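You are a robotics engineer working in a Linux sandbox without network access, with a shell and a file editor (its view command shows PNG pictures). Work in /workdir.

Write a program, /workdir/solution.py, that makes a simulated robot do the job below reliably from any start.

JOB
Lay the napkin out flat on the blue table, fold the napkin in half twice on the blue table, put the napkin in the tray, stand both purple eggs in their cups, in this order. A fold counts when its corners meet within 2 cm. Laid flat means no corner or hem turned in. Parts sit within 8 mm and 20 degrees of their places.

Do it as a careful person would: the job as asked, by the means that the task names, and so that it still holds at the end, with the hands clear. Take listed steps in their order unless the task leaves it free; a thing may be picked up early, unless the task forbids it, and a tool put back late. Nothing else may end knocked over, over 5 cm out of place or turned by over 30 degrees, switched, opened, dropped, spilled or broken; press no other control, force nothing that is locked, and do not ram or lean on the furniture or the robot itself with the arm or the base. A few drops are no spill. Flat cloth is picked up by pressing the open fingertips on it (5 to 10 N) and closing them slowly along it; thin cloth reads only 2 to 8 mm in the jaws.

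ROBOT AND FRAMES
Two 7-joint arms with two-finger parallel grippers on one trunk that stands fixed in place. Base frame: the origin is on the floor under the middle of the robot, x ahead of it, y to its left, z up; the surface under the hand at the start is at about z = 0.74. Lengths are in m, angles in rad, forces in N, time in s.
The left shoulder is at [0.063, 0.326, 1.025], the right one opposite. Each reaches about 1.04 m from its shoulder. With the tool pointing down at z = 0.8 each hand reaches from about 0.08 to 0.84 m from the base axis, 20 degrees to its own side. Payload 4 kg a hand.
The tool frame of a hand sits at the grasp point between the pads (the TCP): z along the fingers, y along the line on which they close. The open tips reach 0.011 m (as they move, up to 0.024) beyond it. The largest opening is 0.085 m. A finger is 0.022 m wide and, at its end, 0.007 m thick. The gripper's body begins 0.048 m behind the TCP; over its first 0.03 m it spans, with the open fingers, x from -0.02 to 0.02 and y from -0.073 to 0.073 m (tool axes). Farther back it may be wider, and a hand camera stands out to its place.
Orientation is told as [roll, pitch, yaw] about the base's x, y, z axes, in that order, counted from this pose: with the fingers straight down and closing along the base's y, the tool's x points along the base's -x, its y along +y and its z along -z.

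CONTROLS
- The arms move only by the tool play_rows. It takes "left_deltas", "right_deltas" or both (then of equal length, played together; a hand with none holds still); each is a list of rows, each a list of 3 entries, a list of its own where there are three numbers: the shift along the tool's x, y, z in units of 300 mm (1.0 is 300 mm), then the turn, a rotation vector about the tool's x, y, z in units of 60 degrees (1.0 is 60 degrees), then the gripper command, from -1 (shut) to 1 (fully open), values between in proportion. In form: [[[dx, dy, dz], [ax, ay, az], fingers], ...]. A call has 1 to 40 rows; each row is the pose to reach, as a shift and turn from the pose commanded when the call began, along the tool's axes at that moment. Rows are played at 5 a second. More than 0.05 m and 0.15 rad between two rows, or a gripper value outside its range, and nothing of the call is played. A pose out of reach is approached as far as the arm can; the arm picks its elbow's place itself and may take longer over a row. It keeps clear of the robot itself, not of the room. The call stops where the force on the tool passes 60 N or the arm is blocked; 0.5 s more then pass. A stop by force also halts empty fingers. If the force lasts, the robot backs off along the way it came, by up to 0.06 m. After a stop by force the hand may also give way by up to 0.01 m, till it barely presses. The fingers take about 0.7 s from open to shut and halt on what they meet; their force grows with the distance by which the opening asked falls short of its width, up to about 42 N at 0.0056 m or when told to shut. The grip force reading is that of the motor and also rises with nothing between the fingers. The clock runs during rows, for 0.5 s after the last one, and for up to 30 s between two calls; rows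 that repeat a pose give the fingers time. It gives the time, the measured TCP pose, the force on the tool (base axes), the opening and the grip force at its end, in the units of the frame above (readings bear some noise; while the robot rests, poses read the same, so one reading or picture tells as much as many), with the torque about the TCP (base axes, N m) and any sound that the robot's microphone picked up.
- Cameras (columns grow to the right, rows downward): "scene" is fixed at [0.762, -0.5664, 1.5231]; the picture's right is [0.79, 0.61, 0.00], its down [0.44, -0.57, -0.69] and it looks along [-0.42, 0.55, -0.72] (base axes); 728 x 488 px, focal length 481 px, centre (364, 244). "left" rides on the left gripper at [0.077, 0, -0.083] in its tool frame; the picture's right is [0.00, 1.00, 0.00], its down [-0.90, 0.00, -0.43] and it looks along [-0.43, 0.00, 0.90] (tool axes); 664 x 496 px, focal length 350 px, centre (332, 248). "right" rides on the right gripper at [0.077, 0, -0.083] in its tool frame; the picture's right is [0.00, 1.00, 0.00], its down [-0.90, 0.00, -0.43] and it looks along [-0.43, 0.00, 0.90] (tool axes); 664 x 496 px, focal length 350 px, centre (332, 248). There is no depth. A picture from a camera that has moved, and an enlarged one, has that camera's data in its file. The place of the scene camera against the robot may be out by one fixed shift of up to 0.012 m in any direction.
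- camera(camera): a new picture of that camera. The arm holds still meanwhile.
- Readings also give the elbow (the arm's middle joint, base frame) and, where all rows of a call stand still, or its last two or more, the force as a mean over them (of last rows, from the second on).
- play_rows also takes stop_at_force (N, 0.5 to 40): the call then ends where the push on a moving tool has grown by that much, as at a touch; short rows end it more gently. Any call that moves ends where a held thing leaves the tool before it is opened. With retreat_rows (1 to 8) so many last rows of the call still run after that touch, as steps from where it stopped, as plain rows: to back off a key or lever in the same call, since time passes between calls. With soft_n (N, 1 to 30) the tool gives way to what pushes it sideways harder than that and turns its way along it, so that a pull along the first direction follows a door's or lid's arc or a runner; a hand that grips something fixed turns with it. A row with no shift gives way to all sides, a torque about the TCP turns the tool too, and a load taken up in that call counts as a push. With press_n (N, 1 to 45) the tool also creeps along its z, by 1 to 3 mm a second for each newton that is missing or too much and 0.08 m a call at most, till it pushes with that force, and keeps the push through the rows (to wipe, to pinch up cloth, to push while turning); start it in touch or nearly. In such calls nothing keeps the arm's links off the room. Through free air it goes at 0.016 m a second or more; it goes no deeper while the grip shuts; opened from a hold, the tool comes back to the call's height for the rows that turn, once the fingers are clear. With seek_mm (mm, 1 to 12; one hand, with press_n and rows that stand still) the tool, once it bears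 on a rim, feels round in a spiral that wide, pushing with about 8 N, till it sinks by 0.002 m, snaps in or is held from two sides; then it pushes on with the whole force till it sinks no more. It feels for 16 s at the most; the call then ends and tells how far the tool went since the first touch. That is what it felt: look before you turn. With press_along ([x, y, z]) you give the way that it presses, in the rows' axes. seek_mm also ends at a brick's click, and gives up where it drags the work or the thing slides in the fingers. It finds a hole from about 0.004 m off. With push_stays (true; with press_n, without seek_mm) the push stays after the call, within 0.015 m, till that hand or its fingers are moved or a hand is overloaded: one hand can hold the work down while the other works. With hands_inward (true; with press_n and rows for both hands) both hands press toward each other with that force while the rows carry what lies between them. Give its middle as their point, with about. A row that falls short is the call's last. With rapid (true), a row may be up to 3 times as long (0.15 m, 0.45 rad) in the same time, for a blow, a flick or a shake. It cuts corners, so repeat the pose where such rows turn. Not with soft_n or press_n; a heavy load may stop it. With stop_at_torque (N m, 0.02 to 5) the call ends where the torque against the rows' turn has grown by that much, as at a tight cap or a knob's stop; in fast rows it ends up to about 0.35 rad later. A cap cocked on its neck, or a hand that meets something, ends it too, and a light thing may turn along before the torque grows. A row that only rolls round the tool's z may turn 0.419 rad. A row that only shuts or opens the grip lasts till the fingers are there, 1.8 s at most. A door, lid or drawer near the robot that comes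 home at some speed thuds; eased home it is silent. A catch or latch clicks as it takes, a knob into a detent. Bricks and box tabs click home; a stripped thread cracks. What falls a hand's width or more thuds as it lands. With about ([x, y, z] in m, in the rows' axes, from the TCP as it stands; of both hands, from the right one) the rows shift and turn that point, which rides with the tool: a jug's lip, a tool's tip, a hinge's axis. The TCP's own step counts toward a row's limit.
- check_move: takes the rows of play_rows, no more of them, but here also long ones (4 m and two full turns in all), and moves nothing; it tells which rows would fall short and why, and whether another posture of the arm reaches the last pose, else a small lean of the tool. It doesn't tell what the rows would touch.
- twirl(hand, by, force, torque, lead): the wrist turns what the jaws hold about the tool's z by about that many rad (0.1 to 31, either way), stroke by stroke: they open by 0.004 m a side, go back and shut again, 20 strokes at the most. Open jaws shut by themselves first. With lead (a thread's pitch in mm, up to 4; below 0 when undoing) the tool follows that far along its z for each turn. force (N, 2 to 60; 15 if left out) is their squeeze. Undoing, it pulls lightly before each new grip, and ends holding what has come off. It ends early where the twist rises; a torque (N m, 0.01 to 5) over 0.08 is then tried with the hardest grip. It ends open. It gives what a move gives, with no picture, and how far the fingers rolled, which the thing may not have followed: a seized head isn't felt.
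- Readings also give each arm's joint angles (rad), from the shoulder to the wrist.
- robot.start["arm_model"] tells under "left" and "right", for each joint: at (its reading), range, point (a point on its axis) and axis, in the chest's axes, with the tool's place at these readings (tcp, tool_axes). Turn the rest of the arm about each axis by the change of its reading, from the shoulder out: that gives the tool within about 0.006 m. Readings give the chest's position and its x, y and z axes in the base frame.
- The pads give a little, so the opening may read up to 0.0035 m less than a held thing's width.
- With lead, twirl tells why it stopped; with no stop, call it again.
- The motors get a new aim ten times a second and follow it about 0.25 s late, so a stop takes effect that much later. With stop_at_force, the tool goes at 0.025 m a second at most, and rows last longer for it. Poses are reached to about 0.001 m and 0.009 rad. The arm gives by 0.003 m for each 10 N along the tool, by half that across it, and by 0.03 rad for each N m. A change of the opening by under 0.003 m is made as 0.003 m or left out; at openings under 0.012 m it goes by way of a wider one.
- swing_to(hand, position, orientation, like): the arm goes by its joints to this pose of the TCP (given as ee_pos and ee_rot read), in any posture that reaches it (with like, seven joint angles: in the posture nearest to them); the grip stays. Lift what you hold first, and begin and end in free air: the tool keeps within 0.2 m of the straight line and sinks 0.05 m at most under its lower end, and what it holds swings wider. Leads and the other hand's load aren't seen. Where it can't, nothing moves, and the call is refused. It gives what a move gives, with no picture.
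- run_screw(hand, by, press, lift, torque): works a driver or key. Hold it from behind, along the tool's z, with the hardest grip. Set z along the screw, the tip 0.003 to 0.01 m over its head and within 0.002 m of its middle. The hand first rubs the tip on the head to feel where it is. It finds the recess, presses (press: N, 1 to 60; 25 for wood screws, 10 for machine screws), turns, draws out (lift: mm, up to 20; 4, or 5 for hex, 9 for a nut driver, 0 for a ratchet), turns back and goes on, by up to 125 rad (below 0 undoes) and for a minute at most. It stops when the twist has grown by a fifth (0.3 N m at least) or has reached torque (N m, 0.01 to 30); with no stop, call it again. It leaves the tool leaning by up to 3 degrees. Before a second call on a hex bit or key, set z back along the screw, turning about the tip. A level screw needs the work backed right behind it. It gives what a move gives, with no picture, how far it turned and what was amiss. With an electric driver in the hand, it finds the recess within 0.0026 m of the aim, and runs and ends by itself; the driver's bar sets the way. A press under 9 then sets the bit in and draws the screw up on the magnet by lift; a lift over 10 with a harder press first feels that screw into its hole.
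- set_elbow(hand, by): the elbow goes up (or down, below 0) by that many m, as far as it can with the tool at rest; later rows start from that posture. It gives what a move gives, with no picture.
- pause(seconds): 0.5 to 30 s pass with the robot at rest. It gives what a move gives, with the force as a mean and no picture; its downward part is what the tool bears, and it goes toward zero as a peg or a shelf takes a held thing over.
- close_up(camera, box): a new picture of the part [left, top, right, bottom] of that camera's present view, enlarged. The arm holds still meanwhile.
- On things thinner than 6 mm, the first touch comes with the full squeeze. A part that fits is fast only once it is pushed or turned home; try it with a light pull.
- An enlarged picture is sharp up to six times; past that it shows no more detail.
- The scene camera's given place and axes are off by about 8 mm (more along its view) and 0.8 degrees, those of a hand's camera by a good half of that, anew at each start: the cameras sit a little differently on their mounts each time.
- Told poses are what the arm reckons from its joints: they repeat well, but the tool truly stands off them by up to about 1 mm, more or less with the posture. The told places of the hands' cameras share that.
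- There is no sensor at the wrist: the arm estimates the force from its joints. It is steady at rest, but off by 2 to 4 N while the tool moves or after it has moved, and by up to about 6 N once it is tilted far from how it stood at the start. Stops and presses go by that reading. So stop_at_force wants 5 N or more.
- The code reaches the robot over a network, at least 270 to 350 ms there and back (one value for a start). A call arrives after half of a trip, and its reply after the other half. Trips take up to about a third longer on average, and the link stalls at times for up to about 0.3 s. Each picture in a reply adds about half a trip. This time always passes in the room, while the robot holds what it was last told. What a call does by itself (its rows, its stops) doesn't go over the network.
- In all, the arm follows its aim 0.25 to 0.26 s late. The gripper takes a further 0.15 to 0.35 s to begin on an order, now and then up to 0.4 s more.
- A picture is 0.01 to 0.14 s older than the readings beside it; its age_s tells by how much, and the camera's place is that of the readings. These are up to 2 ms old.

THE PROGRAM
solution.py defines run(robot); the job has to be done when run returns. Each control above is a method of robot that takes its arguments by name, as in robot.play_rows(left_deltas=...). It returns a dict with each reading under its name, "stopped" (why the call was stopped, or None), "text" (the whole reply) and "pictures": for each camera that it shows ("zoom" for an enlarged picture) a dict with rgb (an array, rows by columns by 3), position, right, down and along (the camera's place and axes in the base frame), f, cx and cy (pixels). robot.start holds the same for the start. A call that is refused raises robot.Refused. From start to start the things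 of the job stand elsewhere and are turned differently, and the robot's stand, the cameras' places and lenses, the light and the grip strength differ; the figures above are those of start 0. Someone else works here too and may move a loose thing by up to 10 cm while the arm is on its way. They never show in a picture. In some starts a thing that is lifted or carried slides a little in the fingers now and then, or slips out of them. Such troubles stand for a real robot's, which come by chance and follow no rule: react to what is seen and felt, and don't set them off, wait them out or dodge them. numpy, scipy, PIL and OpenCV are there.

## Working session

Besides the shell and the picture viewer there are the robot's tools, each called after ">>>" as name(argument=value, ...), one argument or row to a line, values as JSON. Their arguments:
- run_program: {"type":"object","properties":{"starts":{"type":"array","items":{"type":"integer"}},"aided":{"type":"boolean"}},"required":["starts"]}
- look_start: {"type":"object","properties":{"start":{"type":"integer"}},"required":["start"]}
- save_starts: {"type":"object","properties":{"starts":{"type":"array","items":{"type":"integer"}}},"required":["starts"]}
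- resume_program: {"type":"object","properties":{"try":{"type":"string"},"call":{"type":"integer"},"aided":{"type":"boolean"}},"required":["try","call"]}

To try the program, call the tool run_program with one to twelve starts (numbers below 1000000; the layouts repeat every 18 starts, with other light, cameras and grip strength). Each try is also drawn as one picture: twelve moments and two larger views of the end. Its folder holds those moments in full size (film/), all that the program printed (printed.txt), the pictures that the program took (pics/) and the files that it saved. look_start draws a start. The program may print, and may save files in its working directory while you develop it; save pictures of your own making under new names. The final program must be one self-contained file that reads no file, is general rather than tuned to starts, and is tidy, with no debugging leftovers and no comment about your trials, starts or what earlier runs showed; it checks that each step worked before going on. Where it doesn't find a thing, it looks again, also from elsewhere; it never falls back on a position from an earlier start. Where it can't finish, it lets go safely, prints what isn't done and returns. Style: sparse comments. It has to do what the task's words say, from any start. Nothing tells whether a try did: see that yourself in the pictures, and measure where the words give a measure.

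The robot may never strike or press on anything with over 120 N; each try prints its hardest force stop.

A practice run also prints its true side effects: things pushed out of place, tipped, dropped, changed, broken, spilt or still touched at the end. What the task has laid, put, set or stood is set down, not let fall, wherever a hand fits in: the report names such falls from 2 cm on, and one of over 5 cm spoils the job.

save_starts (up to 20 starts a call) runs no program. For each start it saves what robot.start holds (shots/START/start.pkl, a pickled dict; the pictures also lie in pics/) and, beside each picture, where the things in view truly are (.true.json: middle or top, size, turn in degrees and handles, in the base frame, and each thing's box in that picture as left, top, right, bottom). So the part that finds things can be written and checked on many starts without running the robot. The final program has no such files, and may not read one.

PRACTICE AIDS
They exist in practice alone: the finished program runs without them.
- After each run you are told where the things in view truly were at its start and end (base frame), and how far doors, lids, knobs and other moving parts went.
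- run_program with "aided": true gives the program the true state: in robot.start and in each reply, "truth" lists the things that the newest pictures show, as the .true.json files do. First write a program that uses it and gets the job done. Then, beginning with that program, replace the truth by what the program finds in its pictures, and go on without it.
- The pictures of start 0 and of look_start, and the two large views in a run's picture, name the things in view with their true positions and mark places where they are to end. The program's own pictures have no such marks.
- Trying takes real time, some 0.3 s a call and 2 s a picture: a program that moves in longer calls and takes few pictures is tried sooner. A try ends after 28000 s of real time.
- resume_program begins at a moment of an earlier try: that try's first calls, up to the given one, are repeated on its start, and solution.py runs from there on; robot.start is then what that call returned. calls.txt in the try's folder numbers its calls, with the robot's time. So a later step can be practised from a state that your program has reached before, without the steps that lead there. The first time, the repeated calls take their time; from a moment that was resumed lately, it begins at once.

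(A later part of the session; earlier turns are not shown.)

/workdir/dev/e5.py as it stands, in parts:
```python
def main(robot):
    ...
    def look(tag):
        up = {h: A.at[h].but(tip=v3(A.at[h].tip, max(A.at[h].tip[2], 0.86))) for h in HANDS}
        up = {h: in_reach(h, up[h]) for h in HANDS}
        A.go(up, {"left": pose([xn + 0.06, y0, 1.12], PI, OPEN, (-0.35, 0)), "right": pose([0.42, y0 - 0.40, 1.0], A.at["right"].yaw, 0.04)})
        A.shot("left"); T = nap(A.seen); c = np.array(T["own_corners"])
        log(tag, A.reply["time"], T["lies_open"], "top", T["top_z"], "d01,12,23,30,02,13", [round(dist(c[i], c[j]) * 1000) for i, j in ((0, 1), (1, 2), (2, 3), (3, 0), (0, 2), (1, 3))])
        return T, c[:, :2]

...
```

>>> run_program(
  starts=[0,2,3,6,7,10,14,16],
  aided=true,
)

```text
start 0: the program ran to its end; ended at 129 s after 36 calls; force stops 0; side effects: none; picture: runs/007_start0/film.png
truly, at the start (base frame, m): napkin middle [0.569, 0.157, 0.756], its own corners [[0.532, 0.149, 0.741], [0.465, 0.186, 0.754], [0.565, 0.277, 0.741], [0.7, 0.075, 0.741]], 31% lying open; blue table top [0.597, 0.298, 0.74], turned 90.0 degrees; breakfast tray top [0.452, -0.18, 0.745], turned -90.0 degrees; purple egg middle [0.382, -0.395, 0.775], turned 90.0 degrees; purple egg middle [0.45, -0.395, 0.775], turned 90.0 degrees; tray middle [0.452, -0.18, 0.75], turned -90.0 degrees; double egg cup middle [0.575, -0.18, 0.76], turned 90.0 degrees; drying stand middle [0.416, -0.395, 0.747], turned 180.0 degrees; green iced cake middle [0.417, 0.5, 0.752], turned -175.0 degrees
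truly, at the end (base frame, m): napkin middle [0.489, 0.093, 0.744], its own corners [[0.393, 0.162, 0.741], [0.403, 0.172, 0.741], [0.396, 0.171, 0.743], [0.423, 0.176, 0.741]], 25% lying open; blue table top [0.597, 0.298, 0.74], turned 90.0 degrees; breakfast tray top [0.452, -0.18, 0.745], turned -90.0 degrees; purple egg middle [0.382, -0.395, 0.775], turned 90.0 degrees; purple egg middle [0.45, -0.395, 0.775], turned 90.0 degrees; tray middle [0.452, -0.18, 0.75], turned -90.0 degrees; double egg cup middle [0.575, -0.18, 0.76], turned 90.0 degrees; drying stand middle [0.416, -0.395, 0.747], turned 180.0 degrees
truly, parts that move: pink cake box right back ear turns from 90 (shut) to 0 (open) degrees: 0 at the start, 0 to 0 on the way, 0 at the end; pink cake box right lid wing turns from 90 (shut) to 0 (open) degrees: 0 at the start, 0 to 0 on the way, 0 at the end; pink cake box right side turns from 90 (shut) to 0 (open) degrees: 0 at the start, 0 to 0 on the way, 0 at the end; pink cake box right front ear turns from 90 (shut) to 0 (open) degrees: -0 at the start, -0 to -0 on the way, -0 at the end; pink cake box lid turns from 90 (shut) to 0 (open) degrees: -0 at the start, -0 to -0 on the way, -0 at the end; pink cake box back wall turns from 90 (shut) to 0 (open) degrees: -0 at the start, -0 to -0 on the way, -0 at the end; pink cake box lid flap turns from 90 (shut) to 0 (open) degrees: 0 at the start, 0 to 0 on the way, 0 at the end; pink cake box wall top turns from 90 (shut) to 0 (open) degrees: -0 at the start, -0 to -0 on the way, -0 at the end

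start 2: the program ran to its end; ended at 133 s after 34 calls; force stops 0; side effects: none; picture: runs/007_start2/film.png
truly, at the start (base frame, m): napkin middle [0.42, 0.152, 0.759], its own corners [[0.364, 0.134, 0.741], [0.317, 0.146, 0.758], [0.375, 0.243, 0.741], [0.597, 0.137, 0.741]], 29% lying open; blue table top [0.547, 0.248, 0.74], turned 90.0 degrees; breakfast tray top [0.402, -0.23, 0.745], turned -90.0 degrees; purple egg middle [0.417, -0.407, 0.775], turned 88.0 degrees; purple egg middle [0.484, -0.41, 0.775], turned 88.0 degrees; double egg cup middle [0.525, -0.23, 0.76], turned 90.0 degrees; tray middle [0.402, -0.23, 0.75], turned -90.0 degrees; drying stand middle [0.451, -0.408, 0.747], turned 178.0 degrees; green iced cake middle [0.367, 0.45, 0.752], turned -175.0 degrees
truly, at the end (base frame, m): napkin middle [0.408, 0.138, 0.744], its own corners [[0.26, -0.036, 0.752], [0.273, 0.272, 0.741], [0.495, 0.296, 0.741], [0.59, -0.011, 0.741]], 83% lying open; blue table top [0.547, 0.248, 0.74], turned 90.0 degrees; breakfast tray top [0.402, -0.23, 0.745], turned -90.0 degrees; purple egg middle [0.417, -0.407, 0.775], turned 88.0 degrees; purple egg middle [0.484, -0.41, 0.775], turned 88.0 degrees; tray middle [0.402, -0.23, 0.75], turned -90.0 degrees; double egg cup middle [0.525, -0.23, 0.76], turned 90.0 degrees; drying stand middle [0.451, -0.408, 0.747], turned 178.0 degrees
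truly, parts that move: pink cake box right back ear turns from 90 (shut) to 0 (open) degrees: 0 at the start, 0 to 0 on the way, 0 at the end; pink cake box right side turns from 90 (shut) to 0 (open) degrees: 0 at the start, 0 to 0 on the way, 0 at the end; pink cake box right front ear turns from 90 (shut) to 0 (open) degrees: -0 at the start, -0 to -0 on the way, -0 at the end; pink cake box right lid wing turns from 90 (shut) to 0 (open) degrees: 0 at the start, 0 to 0 on the way, 0 at the end; pink cake box front wall turns from 90 (shut) to 0 (open) degrees: -0 at the start, -0 to -0 on the way, -0 at the end; pink cake box wall top turns from 90 (shut) to 0 (open) degrees: -0 at the start, -0 to -0 on the way, -0 at the end; pink cake box back wall turns from 90 (shut) to 0 (open) degrees: -0 at the start, -0 to -0 on the way, -0 at the end; pink cake box lid turns from 90 (shut) to 0 (open) degrees: -0 at the start, -0 to -0 on the way, -0 at the end

start 3: the program ran to its end; ended at 112 s after 30 calls; force stops 0; side effects: none; picture: runs/007_start3/film.png
truly, at the start (base frame, m): napkin middle [0.646, 0.212, 0.756], its own corners [[0.609, 0.199, 0.741], [0.552, 0.261, 0.751], [0.631, 0.321, 0.741], [0.769, 0.108, 0.742]], 32% lying open; blue table top [0.697, 0.348, 0.74], turned 90.0 degrees; breakfast tray top [0.552, -0.13, 0.745], turned -90.0 degrees; purple egg middle [0.442, -0.31, 0.761], turned -150.0 degrees; purple egg middle [0.77, -0.296, 0.761], turned 133.0 degrees; tray middle [0.552, -0.13, 0.75], turned -90.0 degrees; green iced cake middle [0.517, 0.55, 0.752], turned -175.0 degrees; drying stand middle [0.587, -0.315, 0.747], turned -180.0 degrees; double egg cup middle [0.675, -0.13, 0.76], turned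 90.0 degrees; pink cake box right side middle [0.55, 0.642, 0.741], turned to 0.0 degrees (shut 90.0, open 0.0); pink cake box right front ear middle [0.46, 0.642, 0.741], turned to -0.0 degrees (shut 90.0, open 0.0); pink cake box right back ear middle [0.638, 0.642, 0.741], turned to 0.0 degrees (shut 90.0, open 0.0); pink cake box right lid wing middle [0.724, 0.652, 0.741], turned to 0.0 degrees (shut 90.0, open 0.0)
truly, at the end (base frame, m): napkin middle [0.532, 0.198, 0.748], its own corners [[0.421, 0.065, 0.742], [0.398, 0.342, 0.741], [0.486, 0.356, 0.741], [0.738, 0.12, 0.744]], 57% lying open; blue table top [0.697, 0.348, 0.74], turned 90.0 degrees; breakfast tray top [0.552, -0.13, 0.745], turned -90.0 degrees; purple egg middle [0.442, -0.31, 0.761], turned -150.0 degrees; purple egg middle [0.77, -0.296, 0.761], turned 133.0 degrees; tray middle [0.552, -0.13, 0.75], turned -90.0 degrees; double egg cup middle [0.675, -0.13, 0.76], turned 90.0 degrees; green iced cake middle [0.517, 0.55, 0.752], turned -175.0 degrees; pink cake box right front ear middle [0.46, 0.642, 0.741], turned to -0.0 degrees (shut 90.0, open 0.0); pink cake box right side middle [0.55, 0.642, 0.741], turned to 0.0 degrees (shut 90.0, open 0.0)
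truly, parts that move: pink cake box right side turns from 90 (shut) to 0 (open) degrees: 0 at the start, 0 to 0 on the way, 0 at the end; pink cake box right front ear turns from 90 (shut) to 0 (open) degrees: -0 at the start, -0 to -0 on the way, -0 at the end; pink cake box right back ear turns from 90 (shut) to 0 (open) degrees: 0 at the start, 0 to 0 on the way, 0 at the end; pink cake box right lid wing turns from 90 (shut) to 0 (open) degrees: 0 at the start, 0 to 0 on the way, 0 at the end; pink cake box lid turns from 90 (shut) to 0 (open) degrees: -0 at the start, -0 to -0 on the way, -0 at the end; pink cake box back wall turns from 90 (shut) to 0 (open) degrees: -0 at the start, -0 to -0 on the way, -0 at the end; pink cake box lid flap turns from 90 (shut) to 0 (open) degrees: 0 at the start, 0 to 0 on the way, 0 at the end; pink cake box front wall turns from 90 (shut) to 0 (open) degrees: -0 at the start, -0 to -0 on the way, -0 at the end

start 6: the program ran to its end; ended at 132 s after 36 calls; force stops 0; side effects: none; picture: runs/007_start6/film.png
truly, at the start (base frame, m): napkin middle [0.6, 0.177, 0.758], its own corners [[0.583, 0.143, 0.74], [0.505, 0.174, 0.763], [0.535, 0.305, 0.741], [0.743, 0.147, 0.741]], 31% lying open; blue table top [0.647, 0.248, 0.74], turned 90.0 degrees; breakfast tray top [0.502, -0.23, 0.745], turned -90.0 degrees; purple egg middle [0.56, -0.408, 0.775], turned 86.0 degrees; purple egg middle [0.426, -0.396, 0.761], turned 177.0 degrees; tray middle [0.502, -0.23, 0.75], turned -90.0 degrees; double egg cup middle [0.625, -0.23, 0.76], turned 90.0 degrees; drying stand middle [0.594, -0.41, 0.747], turned 176.0 degrees; green iced cake middle [0.467, 0.45, 0.752], turned -175.0 degrees
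truly, at the end (base frame, m): napkin middle [0.525, 0.048, 0.744], its own corners [[0.437, 0.111, 0.743], [0.431, 0.101, 0.742], [0.465, 0.165, 0.741], [0.455, 0.126, 0.753]], 28% lying open; blue table top [0.647, 0.248, 0.74], turned 90.0 degrees; breakfast tray top [0.502, -0.23, 0.745], turned -90.0 degrees; purple egg middle [0.56, -0.408, 0.775], turned 86.0 degrees; purple egg middle [0.426, -0.396, 0.761], turned 177.0 degrees; tray middle [0.502, -0.23, 0.75], turned -90.0 degrees; double egg cup middle [0.625, -0.23, 0.76], turned 90.0 degrees; drying stand middle [0.594, -0.41, 0.747], turned 176.0 degrees
truly, parts that move: pink cake box right front ear turns from 90 (shut) to 0 (open) degrees: -0 at the start, -0 to -0 on the way, -0 at the end; pink cake box right side turns from 90 (shut) to 0 (open) degrees: 0 at the start, 0 to 0 on the way, 0 at the end; pink cake box right back ear turns from 90 (shut) to 0 (open) degrees: 0 at the start, 0 to 0 on the way, 0 at the end; pink cake box right lid wing turns from 90 (shut) to 0 (open) degrees: 0 at the start, 0 to 0 on the way, 0 at the end; pink cake box back wall turns from 90 (shut) to 0 (open) degrees: -0 at the start, -0 to -0 on the way, -0 at the end; pink cake box lid turns from 90 (shut) to 0 (open) degrees: -0 at the start, -0 to -0 on the way, -0 at the end; pink cake box front wall turns from 90 (shut) to 0 (open) degrees: -0 at the start, -0 to -0 on the way, -0 at the end; pink cake box wall top turns from 90 (shut) to 0 (open) degrees: -0 at the start, -0 to -0 on the way, -0 at the end

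start 7: the program ran to its end; ended at 109 s after 30 calls; force stops 0; side effects: none; picture: runs/007_start7/film.png
truly, at the start (base frame, m): napkin middle [0.612, 0.094, 0.756], its own corners [[0.587, 0.067, 0.741], [0.505, 0.114, 0.745], [0.572, 0.199, 0.743], [0.76, 0.044, 0.741]], 32% lying open; blue table top [0.647, 0.248, 0.74], turned 90.0 degrees; breakfast tray top [0.502, -0.23, 0.745], turned -90.0 degrees; purple egg middle [0.47, -0.421, 0.761], turned -141.0 degrees; purple egg middle [0.656, -0.428, 0.775], turned 85.0 degrees; tray middle [0.502, -0.23, 0.75], turned -90.0 degrees; double egg cup middle [0.625, -0.23, 0.76], turned 90.0 degrees; drying stand middle [0.622, -0.425, 0.747], turned 175.0 degrees
truly, at the end (base frame, m): napkin middle [0.577, 0.154, 0.744], its own corners [[0.365, 0.054, 0.741], [0.532, 0.312, 0.741], [0.676, 0.278, 0.741], [0.677, -0.042, 0.741]], 73% lying open; blue table top [0.647, 0.248, 0.74], turned 90.0 degrees; breakfast tray top [0.502, -0.23, 0.745], turned -90.0 degrees; purple egg middle [0.47, -0.421, 0.761], turned -141.0 degrees; purple egg middle [0.656, -0.428, 0.775], turned 85.0 degrees; tray middle [0.502, -0.23, 0.75], turned -90.0 degrees; double egg cup middle [0.625, -0.23, 0.76], turned 90.0 degrees; drying stand middle [0.622, -0.425, 0.747], turned 175.0 degrees
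truly, parts that move: pink cake box right front ear turns from 90 (shut) to 0 (open) degrees: -0 at the start, -0 to -0 on the way, -0 at the end; pink cake box right side turns from 90 (shut) to 0 (open) degrees: 0 at the start, 0 to 0 on the way, 0 at the end; pink cake box right back ear turns from 90 (shut) to 0 (open) degrees: 0 at the start, 0 to 0 on the way, 0 at the end; pink cake box right lid wing turns from 90 (shut) to 0 (open) degrees: 0 at the start, 0 to 0 on the way, 0 at the end; pink cake box lid turns from 90 (shut) to 0 (open) degrees: -0 at the start, -0 to -0 on the way, -0 at the end; pink cake box back wall turns from 90 (shut) to 0 (open) degrees: -0 at the start, -0 to -0 on the way, -0 at the end; pink cake box lid flap turns from 90 (shut) to 0 (open) degrees: 0 at the start, 0 to 0 on the way, 0 at the end; pink cake box front wall turns from 90 (shut) to 0 (open) degrees: -0 at the start, -0 to -0 on the way, -0 at the end

start 10: the program ran to its end; ended at 132 s after 33 calls; force stops 0; side effects: none; picture: runs/007_start10/film.png
truly, at the start (base frame, m): napkin middle [0.544, 0.262, 0.756], its own corners [[0.505, 0.252, 0.741], [0.444, 0.294, 0.748], [0.549, 0.364, 0.741], [0.69, 0.181, 0.743]], 33% lying open; blue table top [0.547, 0.348, 0.74], turned 90.0 degrees; breakfast tray top [0.402, -0.13, 0.745], turned -90.0 degrees; purple egg middle [0.353, -0.31, 0.775], turned 70.0 degrees; purple egg middle [0.65, -0.268, 0.761], turned 25.0 degrees; double egg cup middle [0.525, -0.13, 0.76], turned 90.0 degrees; tray middle [0.402, -0.13, 0.75], turned -90.0 degrees; drying stand middle [0.385, -0.322, 0.747], turned 160.0 degrees; green iced cake middle [0.367, 0.55, 0.752], turned -175.0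 degrees
truly, at the end (base frame, m): napkin middle [0.474, 0.307, 0.754], its own corners [[0.46, 0.11, 0.75], [0.393, 0.331, 0.741], [0.504, 0.301, 0.742], [0.485, 0.33, 0.741]], 30% lying open; blue table top [0.547, 0.348, 0.74], turned 90.0 degrees; breakfast tray top [0.402, -0.13, 0.745], turned -90.0 degrees; purple egg middle [0.353, -0.31, 0.775], turned 70.0 degrees; purple egg middle [0.65, -0.268, 0.761], turned 25.0 degrees; tray middle [0.402, -0.13, 0.75], turned -90.0 degrees; double egg cup middle [0.525, -0.13, 0.76], turned 90.0 degrees; drying stand middle [0.385, -0.322, 0.747], turned 160.0 degrees
truly, parts that move: pink cake box right back ear turns from 90 (shut) to 0 (open) degrees: 0 at the start, 0 to 0 on the way, 0 at the end; pink cake box right lid wing turns from 90 (shut) to 0 (open) degrees: 0 at the start, 0 to 0 on the way, 0 at the end; pink cake box right side turns from 90 (shut) to 0 (open) degrees: 0 at the start, 0 to 0 on the way, 0 at the end; pink cake box lid turns from 90 (shut) to 0 (open) degrees: -0 at the start, -0 to -0 on the way, -0 at the end; pink cake box back wall turns from 90 (shut) to 0 (open) degrees: -0 at the start, -0 to -0 on the way, -0 at the end; pink cake box lid flap turns from 90 (shut) to 0 (open) degrees: 0 at the start, 0 to 0 on the way, 0 at the end; pink cake box right front ear turns from 90 (shut) to 0 (open) degrees: -0 at the start, -0 to -0 on the way, -0 at the end; pink cake box front wall turns from 90 (shut) to 0 (open) degrees: -0 at the start, -0 to -0 on the way, -0 at the end

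start 14: the program ran to its end; ended at 139 s after 38 calls; force stops 0; side effects: none; picture: runs/007_start14/film.png
truly, at the start (base frame, m): napkin middle [0.544, 0.125, 0.756], its own corners [[0.512, 0.098, 0.747], [0.439, 0.131, 0.744], [0.541, 0.23, 0.741], [0.693, 0.072, 0.741]], 29% lying open; blue table top [0.547, 0.248, 0.74], turned 90.0 degrees; breakfast tray top [0.402, -0.23, 0.745], turned -90.0 degrees; purple egg middle [0.536, -0.415, 0.775], turned 86.0 degrees; purple egg middle [0.398, -0.406, 0.761], turned -51.0 degrees; double egg cup middle [0.525, -0.23, 0.76], turned 90.0 degrees; tray middle [0.402, -0.23, 0.75], turned -90.0 degrees; drying stand middle [0.57, -0.418, 0.747], turned 176.0 degrees; green iced cake middle [0.367, 0.45, 0.752], turned -175.0 degrees
truly, at the end (base frame, m): napkin middle [0.411, 0.034, 0.746], its own corners [[0.372, 0.066, 0.741], [0.313, 0.05, 0.741], [0.333, 0.125, 0.749], [0.35, 0.132, 0.741]], 29% lying open; blue table top [0.547, 0.248, 0.74], turned 90.0 degrees; breakfast tray top [0.402, -0.23, 0.745], turned -90.0 degrees; purple egg middle [0.536, -0.415, 0.775], turned 86.0 degrees; purple egg middle [0.398, -0.406, 0.761], turned -51.0 degrees; tray middle [0.402, -0.23, 0.75], turned -90.0 degrees; double egg cup middle [0.525, -0.23, 0.76], turned 90.0 degrees; drying stand middle [0.57, -0.418, 0.747], turned 176.0 degrees
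truly, parts that move: pink cake box right back ear turns from 90 (shut) to 0 (open) degrees: 0 at the start, 0 to 0 on the way, 0 at the end; pink cake box right side turns from 90 (shut) to 0 (open) degrees: 0 at the start, 0 to 0 on the way, 0 at the end; pink cake box right lid wing turns from 90 (shut) to 0 (open) degrees: 0 at the start, 0 to 0 on the way, 0 at the end; pink cake box right front ear turns from 90 (shut) to 0 (open) degrees: -0 at the start, -0 to -0 on the way, -0 at the end; pink cake box lid turns from 90 (shut) to 0 (open) degrees: -0 at the start, -0 to -0 on the way, -0 at the end; pink cake box lid flap turns from 90 (shut) to 0 (open) degrees: 0 at the start, 0 to 0 on the way, 0 at the end; pink cake box wall top turns from 90 (shut) to 0 (open) degrees: -0 at the start, -0 to -0 on the way, -0 at the end; pink cake box front wall turns from 90 (shut) to 0 (open) degrees: -0 at the start, -0 to -0 on the way, -0 at the end

start 16: the program ran to its end; ended at 162 s after 46 calls; force stops 0; side effects: none; picture: runs/007_start16/film.png
truly, at the start (base frame, m): napkin middle [0.508, 0.108, 0.756], its own corners [[0.49, 0.077, 0.74], [0.428, 0.056, 0.745], [0.402, 0.193, 0.741], [0.671, 0.116, 0.742]], 36% lying open; blue table top [0.547, 0.198, 0.74], turned 90.0 degrees; breakfast tray top [0.402, -0.28, 0.745], turned -90.0 degrees; purple egg middle [0.355, -0.54, 0.761], turned -165.0 degrees; purple egg middle [0.527, -0.501, 0.775], turned 89.0 degrees; double egg cup middle [0.525, -0.28, 0.76], turned 90.0 degrees; tray middle [0.402, -0.28, 0.75], turned -90.0 degrees; drying stand middle [0.493, -0.5, 0.747], turned 179.0 degrees; green iced cake middle [0.367, 0.4, 0.752], turned -175.0 degrees
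truly, at the end (base frame, m): napkin middle [0.416, -0.024, 0.751], its own corners [[0.338, -0.009, 0.759], [0.331, -0.011, 0.746], [0.334, 0.072, 0.741], [0.377, 0.068, 0.742]], 28% lying open; blue table top [0.547, 0.198, 0.74], turned 90.0 degrees; breakfast tray top [0.402, -0.28, 0.745], turned -90.0 degrees; purple egg middle [0.355, -0.54, 0.761], turned -165.0 degrees; purple egg middle [0.527, -0.501, 0.775], turned 89.0 degrees; tray middle [0.402, -0.28, 0.75], turned -90.0 degrees; double egg cup middle [0.525, -0.28, 0.76], turned 90.0 degrees; drying stand middle [0.493, -0.5, 0.747], turned 179.0 degrees
truly, parts that move: pink cake box right back ear turns from 90 (shut) to 0 (open) degrees: 0 at the start, 0 to 0 on the way, 0 at the end; pink cake box right side turns from 90 (shut) to 0 (open) degrees: 0 at the start, 0 to 0 on the way, 0 at the end; pink cake box right front ear turns from 90 (shut) to 0 (open) degrees: -0 at the start, -0 to -0 on the way, -0 at the end; pink cake box right lid wing turns from 90 (shut) to 0 (open) degrees: 0 at the start, 0 to 0 on the way, 0 at the end; pink cake box back wall turns from 90 (shut) to 0 (open) degrees: -0 at the start, -0 to -0 on the way, -0 at the end; pink cake box front wall turns from 90 (shut) to 0 (open) degrees: -0 at the start, -0 to -0 on the way, -0 at the end; pink cake box wall top turns from 90 (shut) to 0 (open) degrees: -0 at the start, -0 to -0 on the way, -0 at the end; pink cake box lid turns from 90 (shut) to 0 (open) degrees: -0 at the start, -0 to -0 on the way, -0 at the end
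```

```bash
cd /workdir; for s in 0 2 3 6 7 10 14 16; do echo == $s; grep -v -E "hang" runs/007_start$s/log.txt | sed -E 's/np.float64//g; s/out of reach, approached as far as the arm can//; s/d01,12,23,30,02,13//; s/\(0\.7[0-9]*\), \[[^]]*\], //g' | cut -c1-125; done
```

```text
== 0
swing right 8.7 [-0.253, 0.253, -0.485, 1.604, 0.122, 1.319, -0.248] None
swing left 17.3 [-0.124, 0.286, -0.525, 1.569, 0.145, 1.326, -0.419] None
pinch [(3.17, 0.0019), (4.15, 0.0016)]
flat0 diag=True rel=0 42.8 0.9 top 0.768  [354, 317, 329, 342, 482, 467]
pinch [(3.88, 0.0026), (5.49, 0.0)]
flat1 diag=True rel=0 64.2 0.94 top 0.764  [347, 328, 329, 343, 487, 465]
pinch [(1.52, 0.0019), (4.66, 0.0019)]
fold1 roll=0.0 95.1 0.51 top 0.753  [350, 12, 349, 9, 358, 341]
pinch [(1.0, 0.0109), (4.14, 0.0061)]
fold2 128.7 0.25 top 0.767  [14, 7, 28, 33, 10, 20]
== 2
swing right 8.8 [-0.291, 0.258, -0.536, 1.607, 0.134, 1.312, -0.264] None
swing left 18.3 [-0.134, 0.288, -0.538, 1.571, 0.15, 1.323, -0.424] None
pinch [(3.6, 0.0024), (4.63, 0.002)]
flat0 diag=True rel=0 48.3 0.88 top 0.769  [343, 272, 290, 342, 397, 474]
pinch [(2.99, 0.0068), (3.0, 0.0064)]
   ! 62.4 stopped in row 3 (right hand): the held thing left the tool; the commanded pose is now the measured one
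   ! 64.5 left hand : row 6 (row 6: joint 4 at its end (1 is at the shoulder); short by 0.012 m and 0.0 rad)
flat1 diag=False rel=0 72.1 0.85 top 0.765  [273, 285, 309, 349, 406, 450]
pinch [(3.22, 0.0056), (3.22, 0.0024)]
flat2 diag=False rel=0 103.0 0.79 top 0.766  [331, 193, 259, 310, 355, 402]
pinch [(2.78, 0.0027), (2.79, 0.0024)]
   ! 125.7 left hand : row 22 (row 22: joint 4 at its end (1 is at the shoulder); short by 0.012 m and 0.0 rad)
flat3 diag=False rel=0 132.8 0.83 top 0.768  [308, 223, 321, 331, 407, 425]
== 3
swing right 9.0 [-0.25, 0.251, -0.482, 1.607, 0.12, 1.314, -0.248] None
swing left 17.0 [-0.129, 0.29, -0.536, 1.566, 0.152, 1.33, -0.426] None
pinch [(3.28, 0.008), (4.01, 0.0021)]
   ! 32.1 stopped in row 4 (left hand): the held thing left the tool; the commanded pose is now the measured one
flat0 diag=True rel=1 45.2 0.37 top 0.786  [87, 162, 291, 181, 167, 268]
pinch [(2.89, 0.0021), (3.71, 0.0021)]
flat1 diag=True rel=1 73.5 0.93 top 0.76  [349, 324, 341, 316, 485, 455]
pinch [(1.5, 0.0021), (4.64, 0.0073)]
   ! 89.2 stopped in row 4 (right hand): the held thing left the tool; the commanded pose is now the measured one
fold1 roll=0.4 101.8 0.57 top 0.78  [278, 89, 345, 322, 298, 406]
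   ! 105.7 left hand : row 11 (row 11: the arm would meet the other arm; short by 0.017 m and 0.035 rad)
   ! 105.7 right hand : row 11 (row 11: the arm would meet the other arm; short by 0.04 m and 0.087 rad)
pinch [((0.857), [-0.32, -0.12], 3.53, 0.0), ((0.8289), [-0.33, -0.21], 6.55, 0.0)]
== 6
swing right 8.7 [-0.227, 0.246, -0.449, 1.607, 0.108, 1.312, -0.239] None
swing left 18.6 [-0.129, 0.288, -0.538, 1.571, 0.152, 1.325, -0.424] None
pinch [(3.61, 0.002), (4.51, 0.002)]
flat0 diag=True rel=1 47.2 0.91 top 0.761  [354, 277, 306, 341, 428, 471]
pinch [(3.08, 0.0064), (3.09, 0.0)]
flat1 diag=False rel=1 71.6 0.93 top 0.76  [336, 287, 321, 342, 432, 475]
pinch [(1.6, 0.002), (4.75, 0.002)]
fold1 roll=0.0 99.0 0.54 top 0.755  [349, 69, 340, 20, 325, 361]
pinch [(0.99, 0.0024), (4.12, 0.0041)]
fold2 131.7 0.28 top 0.77  [12, 72, 42, 25, 61, 36]
== 7
swing right 8.8 [-0.298, 0.26, -0.545, 1.606, 0.138, 1.316, -0.264] None
swing left 18.3 [-0.124, 0.286, -0.522, 1.571, 0.143, 1.325, -0.417] None
pinch [(3.5, 0.0016), (4.38, 0.0023)]
flat0 diag=True rel=0 44.9 0.81 top 0.769  [352, 194, 330, 337, 404, 446]
pinch [(3.75, 0.0021), (5.41, 0.0)]
flat1 diag=True rel=0 63.7 0.82 top 0.768  [343, 187, 336, 339, 406, 438]
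pinch [(2.78, 0.0021), (3.9, 0.0023)]
flat2 diag=True rel=0 90.6 0.74 top 0.766  [311, 154, 318, 324, 381, 390]
pinch [(3.45, 0.0016), (5.14, 0.0)]
flat3 diag=True rel=0 107.9 0.73 top 0.766  [307, 148, 320, 326, 383, 383]
== 10
swing right 8.6 [-0.257, 0.251, -0.485, 1.607, 0.119, 1.311, -0.244] None
swing left 17.2 [-0.122, 0.283, -0.524, 1.574, 0.148, 1.319, -0.421] None
pinch [(3.09, 0.0041), (4.21, 0.0019)]
flat0 diag=True rel=0 53.2 0.78 top 0.769  [221, 256, 282, 326, 391, 372]
pinch [(2.94, 0.0019), (2.94, 0.0019)]
   ! 68.8 stops so far: 1
   ! 68.8 stopped in row 15 (left hand): the arm was blocked; the commanded pose is now the measured one
   ! 72.4 stops so far: 1
   ! 72.4 stopped in row 13 (left hand): the held thing left the tool; the commanded pose is now the measured one
   ! 75.2 stops so far: 1
   ! 76.7 stops so far: 1
   ! 80.0 stops so far: 1
flat1 diag=False rel=0 80.0 0.47 top 0.769  [286, 144, 185, 162, 308, 241]
   ! 84.6 stops so far: 1
   ! 94.5 stops so far: 1
pinch [(3.12, 0.0027), (3.13, 0.0065)]
   ! 96.7 stops so far: 1
   ! 96.7 stopped in row 7 (right hand): the held thing left the tool; the commanded pose is now the measured one
   ! 100.2 stops so far: 1
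   ! 103.0 stops so far: 1
   ! 104.5 stops so far: 1
   ! 108.5 stops so far: 1
flat2 diag=False rel=0 108.5 0.3 top 0.785  [231, 115, 35, 222, 196, 92]
   ! 114.0 stops so far: 1
   ! 118.7 right hand : row 2 (row 2: the arm would meet the other arm; short by 0.019 m and 0.017 rad)
   ! 118.7 stops so far: 1
   ! 122.6 stops so far: 1
pinch [((0.8446), [-0.02, 0.09], 0.71, 0.0), ((0.8244), [-0.16, -0.18], 3.68, 0.0)]
   ! 124.4 stops so far: 1
   ! 126.0 stops so far: 1
   ! 131.0 stops so far: 1
CRASH Traceback (most recent call last):
  File "solution.py", line 406, in run
    main(robot)
    ~~~~^^^^^^^
  File "solution.py", line 357, in main
    T, c = look(f"flat{cyc} diag={diag} rel={(order // 2) % 2}")
           ~~~~^^^^^^^^^^^^^^^^^^^^^^^^^^^^^^^^^^^^^^^^^^^^^^^^^
  File "solution.py", line 302, in look
    A.go(up, {"left": pose([xn + 0.06, y0, 1.12], PI, OPEN, (-0.35, 0)), "right": pose([0.42, y0 - 0.40, 1.0], A.at["right"].
    ~~~~^^^^^^^^^^^^^^^^^^^^^^^^^^^^^^^^^^^^^^^^^^^^^^^^^^^^^^^^^^^^^^^^^^^^^^^^^^^^^^^^^^^^^^^^^^^^^^^^^^^^^^^^^^^^^^^^^^^^^
  File "solution.py", line 171, in go
    return self.play(self.route(*legs), **kw)
           ~~~~~~~~~^^^^^^^^^^^^^^^^^^^^^^^^^
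  File "solution.py", line 147, in play
    self.reply = self.robot.play_rows(**self.deltas(part), **kw)
                 ~~~~~~~~~~~~~~~~~~~~^^^^^^^^^^^^^^^^^^^^^^^^^^^
           ~~~~~~~~~~~~^^
Refused: row 1 steps farther than a row can; nothing moved

== 14
swing right 8.7 [-0.23, 0.248, -0.454, 1.607, 0.112, 1.312, -0.241] None
swing left 17.7 [-0.124, 0.286, -0.525, 1.571, 0.145, 1.321, -0.417] None
pinch [(3.17, 0.002), (4.37, 0.0017)]
flat0 diag=True rel=1 45.3 0.93 top 0.756  [348, 330, 326, 349, 473, 484]
pinch [(3.05, 0.0051), (3.05, 0.0017)]
   ! 68.3 left hand : row 22 (row 22: joint 4 at its end (1 is at the shoulder); short by 0.008 m and 0.0 rad)
flat1 diag=False rel=1 78.5 0.95 top 0.753  [324, 344, 349, 346, 490, 474]
pinch [(1.54, 0.002), (4.69, 0.002)]
fold1 roll=0.4 105.7 0.51 top 0.756  [340, 28, 348, 7, 354, 333]
pinch [(1.03, 0.0109), (4.18, 0.0027)]
fold2 137.9 0.29 top 0.767  [61, 78, 20, 70, 71, 90]
== 16
swing right 8.8 [-0.278, 0.255, -0.515, 1.607, 0.127, 1.312, -0.258] None
swing left 18.2 [-0.131, 0.29, -0.538, 1.569, 0.154, 1.326, -0.422] None
pinch [(4.04, 0.002), (4.76, 0.002)]
flat0 diag=True rel=0 49.2 0.91 top 0.768  [353, 318, 326, 336, 473, 469]
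pinch [(3.86, 0.002), (5.48, 0.0017)]
flat1 diag=True rel=0 75.0 0.89 top 0.771  [315, 338, 352, 275, 444, 458]
pinch [(2.39, 0.0017), (3.88, 0.0026)]
flat2 diag=True rel=0 105.2 0.96 top 0.753  [332, 329, 329, 334, 485, 450]
pinch [(1.57, 0.002), (4.71, 0.0106)]
fold1 roll=0.4 132.1 0.51 top 0.759  [338, 33, 343, 26, 363, 320]
pinch [(1.0, 0.0109), (4.14, 0.002)]
fold2 161.7 0.28 top 0.77  [15, 83, 43, 88, 83, 92]
```

```bash
cd /workdir; ls; ls dev runs; wc -l dev/*.py; cat dev/core.py
```

```text
dev
pics
runs
shots
solution.py
start0
w
dev:
base.py
core.py
crop.py
e1.py
e2.py
e3.py
e4.py
e5.py
ids.py
mock.py
mont.py
t1.py
tail.py
tops.py
util.py
vis0.py

runs:
002_start0
003_start0
003_start2
003_start3
003_start4
004_start0
004_start1
004_start10
004_start12
004_start14
004_start16
004_start2
004_start5
005_start16
006_start0
006_start10
006_start14
006_start16
006_start2
006_start3
006_start6
006_start7
007_start0
007_start10
007_start14
007_start16
007_start2
007_start3
007_start6
007_start7
  113 dev/base.py
  193 dev/core.py
   12 dev/crop.py
   29 dev/e1.py
   40 dev/e2.py
   88 dev/e3.py
   24 dev/e4.py
  110 dev/e5.py
    1 dev/ids.py
   32 dev/mock.py
   14 dev/mont.py
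   21 dev/t1.py
    8 dev/tail.py
   18 dev/tops.py
   14 dev/util.py
   96 dev/vis0.py
  813 total
import math
from collections import namedtuple

import cv2
import numpy as np
from scipy import ndimage, optimize
from scipy.spatial.transform import Rotation as Rot

PI = math.pi
HANDS = ("left", "right")
TABLE = 0.74
TIP = 0.024
OPEN = 0.085
SHOULDER = {"left": np.array([0.06, 0.33, 1.025]), "right": np.array([0.06, -0.33, 1.025])}
WRIST = 0.335
REACH = 0.712
YAWS = {"left": (0.3, 5.4), "right": (0.9, 6.0)}
POSTURE = {"left": [0.0, 0.45, -0.5, 1.45, 0.2, 1.35, -0.4], "right": [-0.1, 0.45, -0.5, 1.45, 0.2, 1.35, -0.4]}
FLIP = np.diag([-1.0, 1.0, -1.0])
UP = np.array([0.0, 0.0, 1.0])


def log(*a):
    with open("log.txt", "a") as f:
        print(*[np.round(x, 4).tolist() if isinstance(x, (np.ndarray, float)) else x for x in a], file=f)


def unit(v):
    return np.asarray(v, float) / max(np.linalg.norm(v), 1e-9)


def dist(a, b):
    return float(np.linalg.norm(np.asarray(a) - b))


def v3(xy, z=0.0):
    return np.array([xy[0], xy[1], z], float)


def heading(a):
    return np.array([math.cos(a), math.sin(a)])


def angle(v):
    return math.atan2(v[1], v[0])


def perp(v):
    return np.array([-v[1], v[0]])


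def wrap(a, period=2 * PI):
    return (a + period / 2) % period - period / 2


class Pose(namedtuple("Pose", "tip yaw lean width")):
    """Place of the shut fingertips, unwrapped yaw, lean (toward the wrist, in rad) and opening."""

    @property
    def rot(self):
        return Rot.from_rotvec(v3(perp(self.lean))).as_matrix() @ Rot.from_rotvec(UP * self.yaw).as_matrix() @ FLIP

    @property
    def tcp(self):
        return self.tip - TIP * self.rot[:, 2]

    @property
    def wrist(self):
        return self.tip - WRIST * self.rot[:, 2]

    def but(self, **kw):
        return self._replace(**kw)

    def moved(self, d):
        return self._replace(tip=self.tip + d)

    def back(self, d):
        return self.moved(-d * self.rot[:, 2])


def pose(tip, yaw, width, lean=(0, 0)):
    return Pose(np.array(tip, float), float(yaw), np.array(lean, float), float(width))


def fit_yaw(hand, tip, yaw, turn=0.0, period=PI):
    """Of the equal yaws, the one that leaves the wrist most room for the turn to come."""
    mid = angle(np.asarray(tip)[:2] - SHOULDER[hand][:2]) + sum(YAWS[hand]) / 2 - turn / 2
    return mid + wrap(yaw - mid, period)


def in_reach(hand, p, way=None):
    """The pose, leaned toward the shoulder (or along a given way) as far as the reach demands."""
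    to = unit((SHOULDER[hand] - p.tip)[:2])
    way = to if way is None else way * np.sign(way @ to)
    for a in np.arange(0, 1.2, 0.01):
        q = p.but(lean=p.lean + a * way)
        if dist(q.wrist, SHOULDER[hand]) < REACH:
            return q
    return None


def between(a, b, step=0.045, rows=1):
    """Rows from the poses a to the poses b, each a dict by hand."""
    need = max(max((dist(a[h].tip, b[h].tip) + TIP * dist(a[h].lean, b[h].lean)) / step,
                   math.hypot(a[h].yaw - b[h].yaw, dist(a[h].lean, b[h].lean)) / 0.13) for h in b)
    n = max(rows, math.ceil(need))
    return [{h: Pose(*(u + (v - u) * k / n for u, v in zip(a[h], b[h]))) for h in b} for k in range(1, n + 1)]


class Arms:
    def __init__(self, robot):
        self.robot, self.reply = robot, robot.start
        self.at = {}
        for h in HANDS:
            w = self.width(h)
            j7 = self.reply[h + "_joint angles"][6]
            self.at[h] = pose([0, 0, 0], PI - j7 if h == "left" else PI + j7, 0 if w < 0.012 else min(w, OPEN))
            self.at[h] = self.measured(h)

    def width(self, hand):
        return self.reply[hand + "_gripper_width"]

    def force(self, hand):
        return np.array(self.reply.get(hand + "_mean force", self.reply[hand + "_wrist_force"]))

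    def measured(self, hand):
        R = Rot.from_euler("xyz", self.reply[hand + "_ee_rot"]).as_matrix()
        lean = unit(R[:2, 2]) * math.acos(min(R[2, 2], 1))
        yaw = angle((Rot.from_rotvec(-v3(perp(lean))).as_matrix() @ R)[:, 0])
        old = self.at[hand]
        return pose(self.reply[hand + "_ee_pos"] - TIP * R[:, 2], old.yaw + wrap(yaw - old.yaw), old.width, lean)

    def deltas(self, rows):
        out = {}
        for h in rows[0]:
            R, p = self.at[h].rot, self.at[h].tcp
            out[h + "_deltas"] = [[(R.T @ (r[h].tcp - p) / 0.3).tolist(),
                                   (Rot.from_matrix(R.T @ r[h].rot).as_rotvec() / (PI / 3)).tolist(),
                                   float(np.clip(2 * r[h].width / OPEN - 1, -1, 1))] for r in rows]
        return out

    def play(self, rows, **kw):
        """Plays the rows; tells whether the hands arrived."""
        while rows:
            n = next((i for i, r in enumerate(rows[:40]) if any(abs(r[h].yaw - self.at[h].yaw) > 2.2 for h in r)), 40)
            part, rows = rows[:n], rows[n:]
            self.reply = self.robot.play_rows(**self.deltas(part), **kw)
            for ln in self.reply["text"].split("\n"):  #D
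                if not ln.startswith(("time", "left_", "right_", "chest", "left joints", "right joints")):  #D
                    log("   !", self.reply["time"], ln[:200])  #D
            short = bool(self.reply["stopped"]) or "out of reach" in self.reply["text"]
            for h, p in part[-1].items():
                self.at[h] = p
                real = self.measured(h)
                if short or "press_n" in kw or dist(real.tip, p.tip) > 0.008:
                    self.at[h] = real
            if self.reply["stopped"] or any(dist(self.at[h].tip, p.tip) > 0.015 for h, p in part[-1].items()) and short:
                return False
        return True

    def route(self, *legs):
        """Rows through the legs, each a dict of poses by hand, or that with a step and a least number of rows."""
        rows, now = [], self.at
        for leg in legs:
            goal, *pace = leg if isinstance(leg, tuple) else (leg,)
            rows += between(now, goal, *pace)
            now = goal
        return rows

    def go(self, *legs, **kw):
        return self.play(self.route(*legs), **kw)

    def shot(self, cam, box=None):
        reply = self.robot.close_up(camera=cam, box=box) if box else self.robot.camera(camera=cam)
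        self.seen = reply  #D
        return reply["pictures"]["zoom" if box else cam]

    def swing(self, hand, p):
        rpy = Rot.from_matrix(p.rot @ FLIP).as_euler("xyz")
        try:
            self.reply = self.robot.swing_to(hand=hand, position=p.tcp.tolist(), orientation=rpy.tolist(), like=POSTURE[hand])
        except self.robot.Refused as e:
            log("refused", hand, str(e))  #D
            return self.go({hand: p})
        self.at[hand] = p.but(width=self.at[hand].width)
        self.at[hand] = self.measured(hand)
        log("swing", hand, self.reply["time"], self.reply[hand + "_joint angles"], self.reply["stopped"])  #D


def nap(reply):
    for t in reply.get("truth", []):
        if t["name"] == "napkin":
            return t
```

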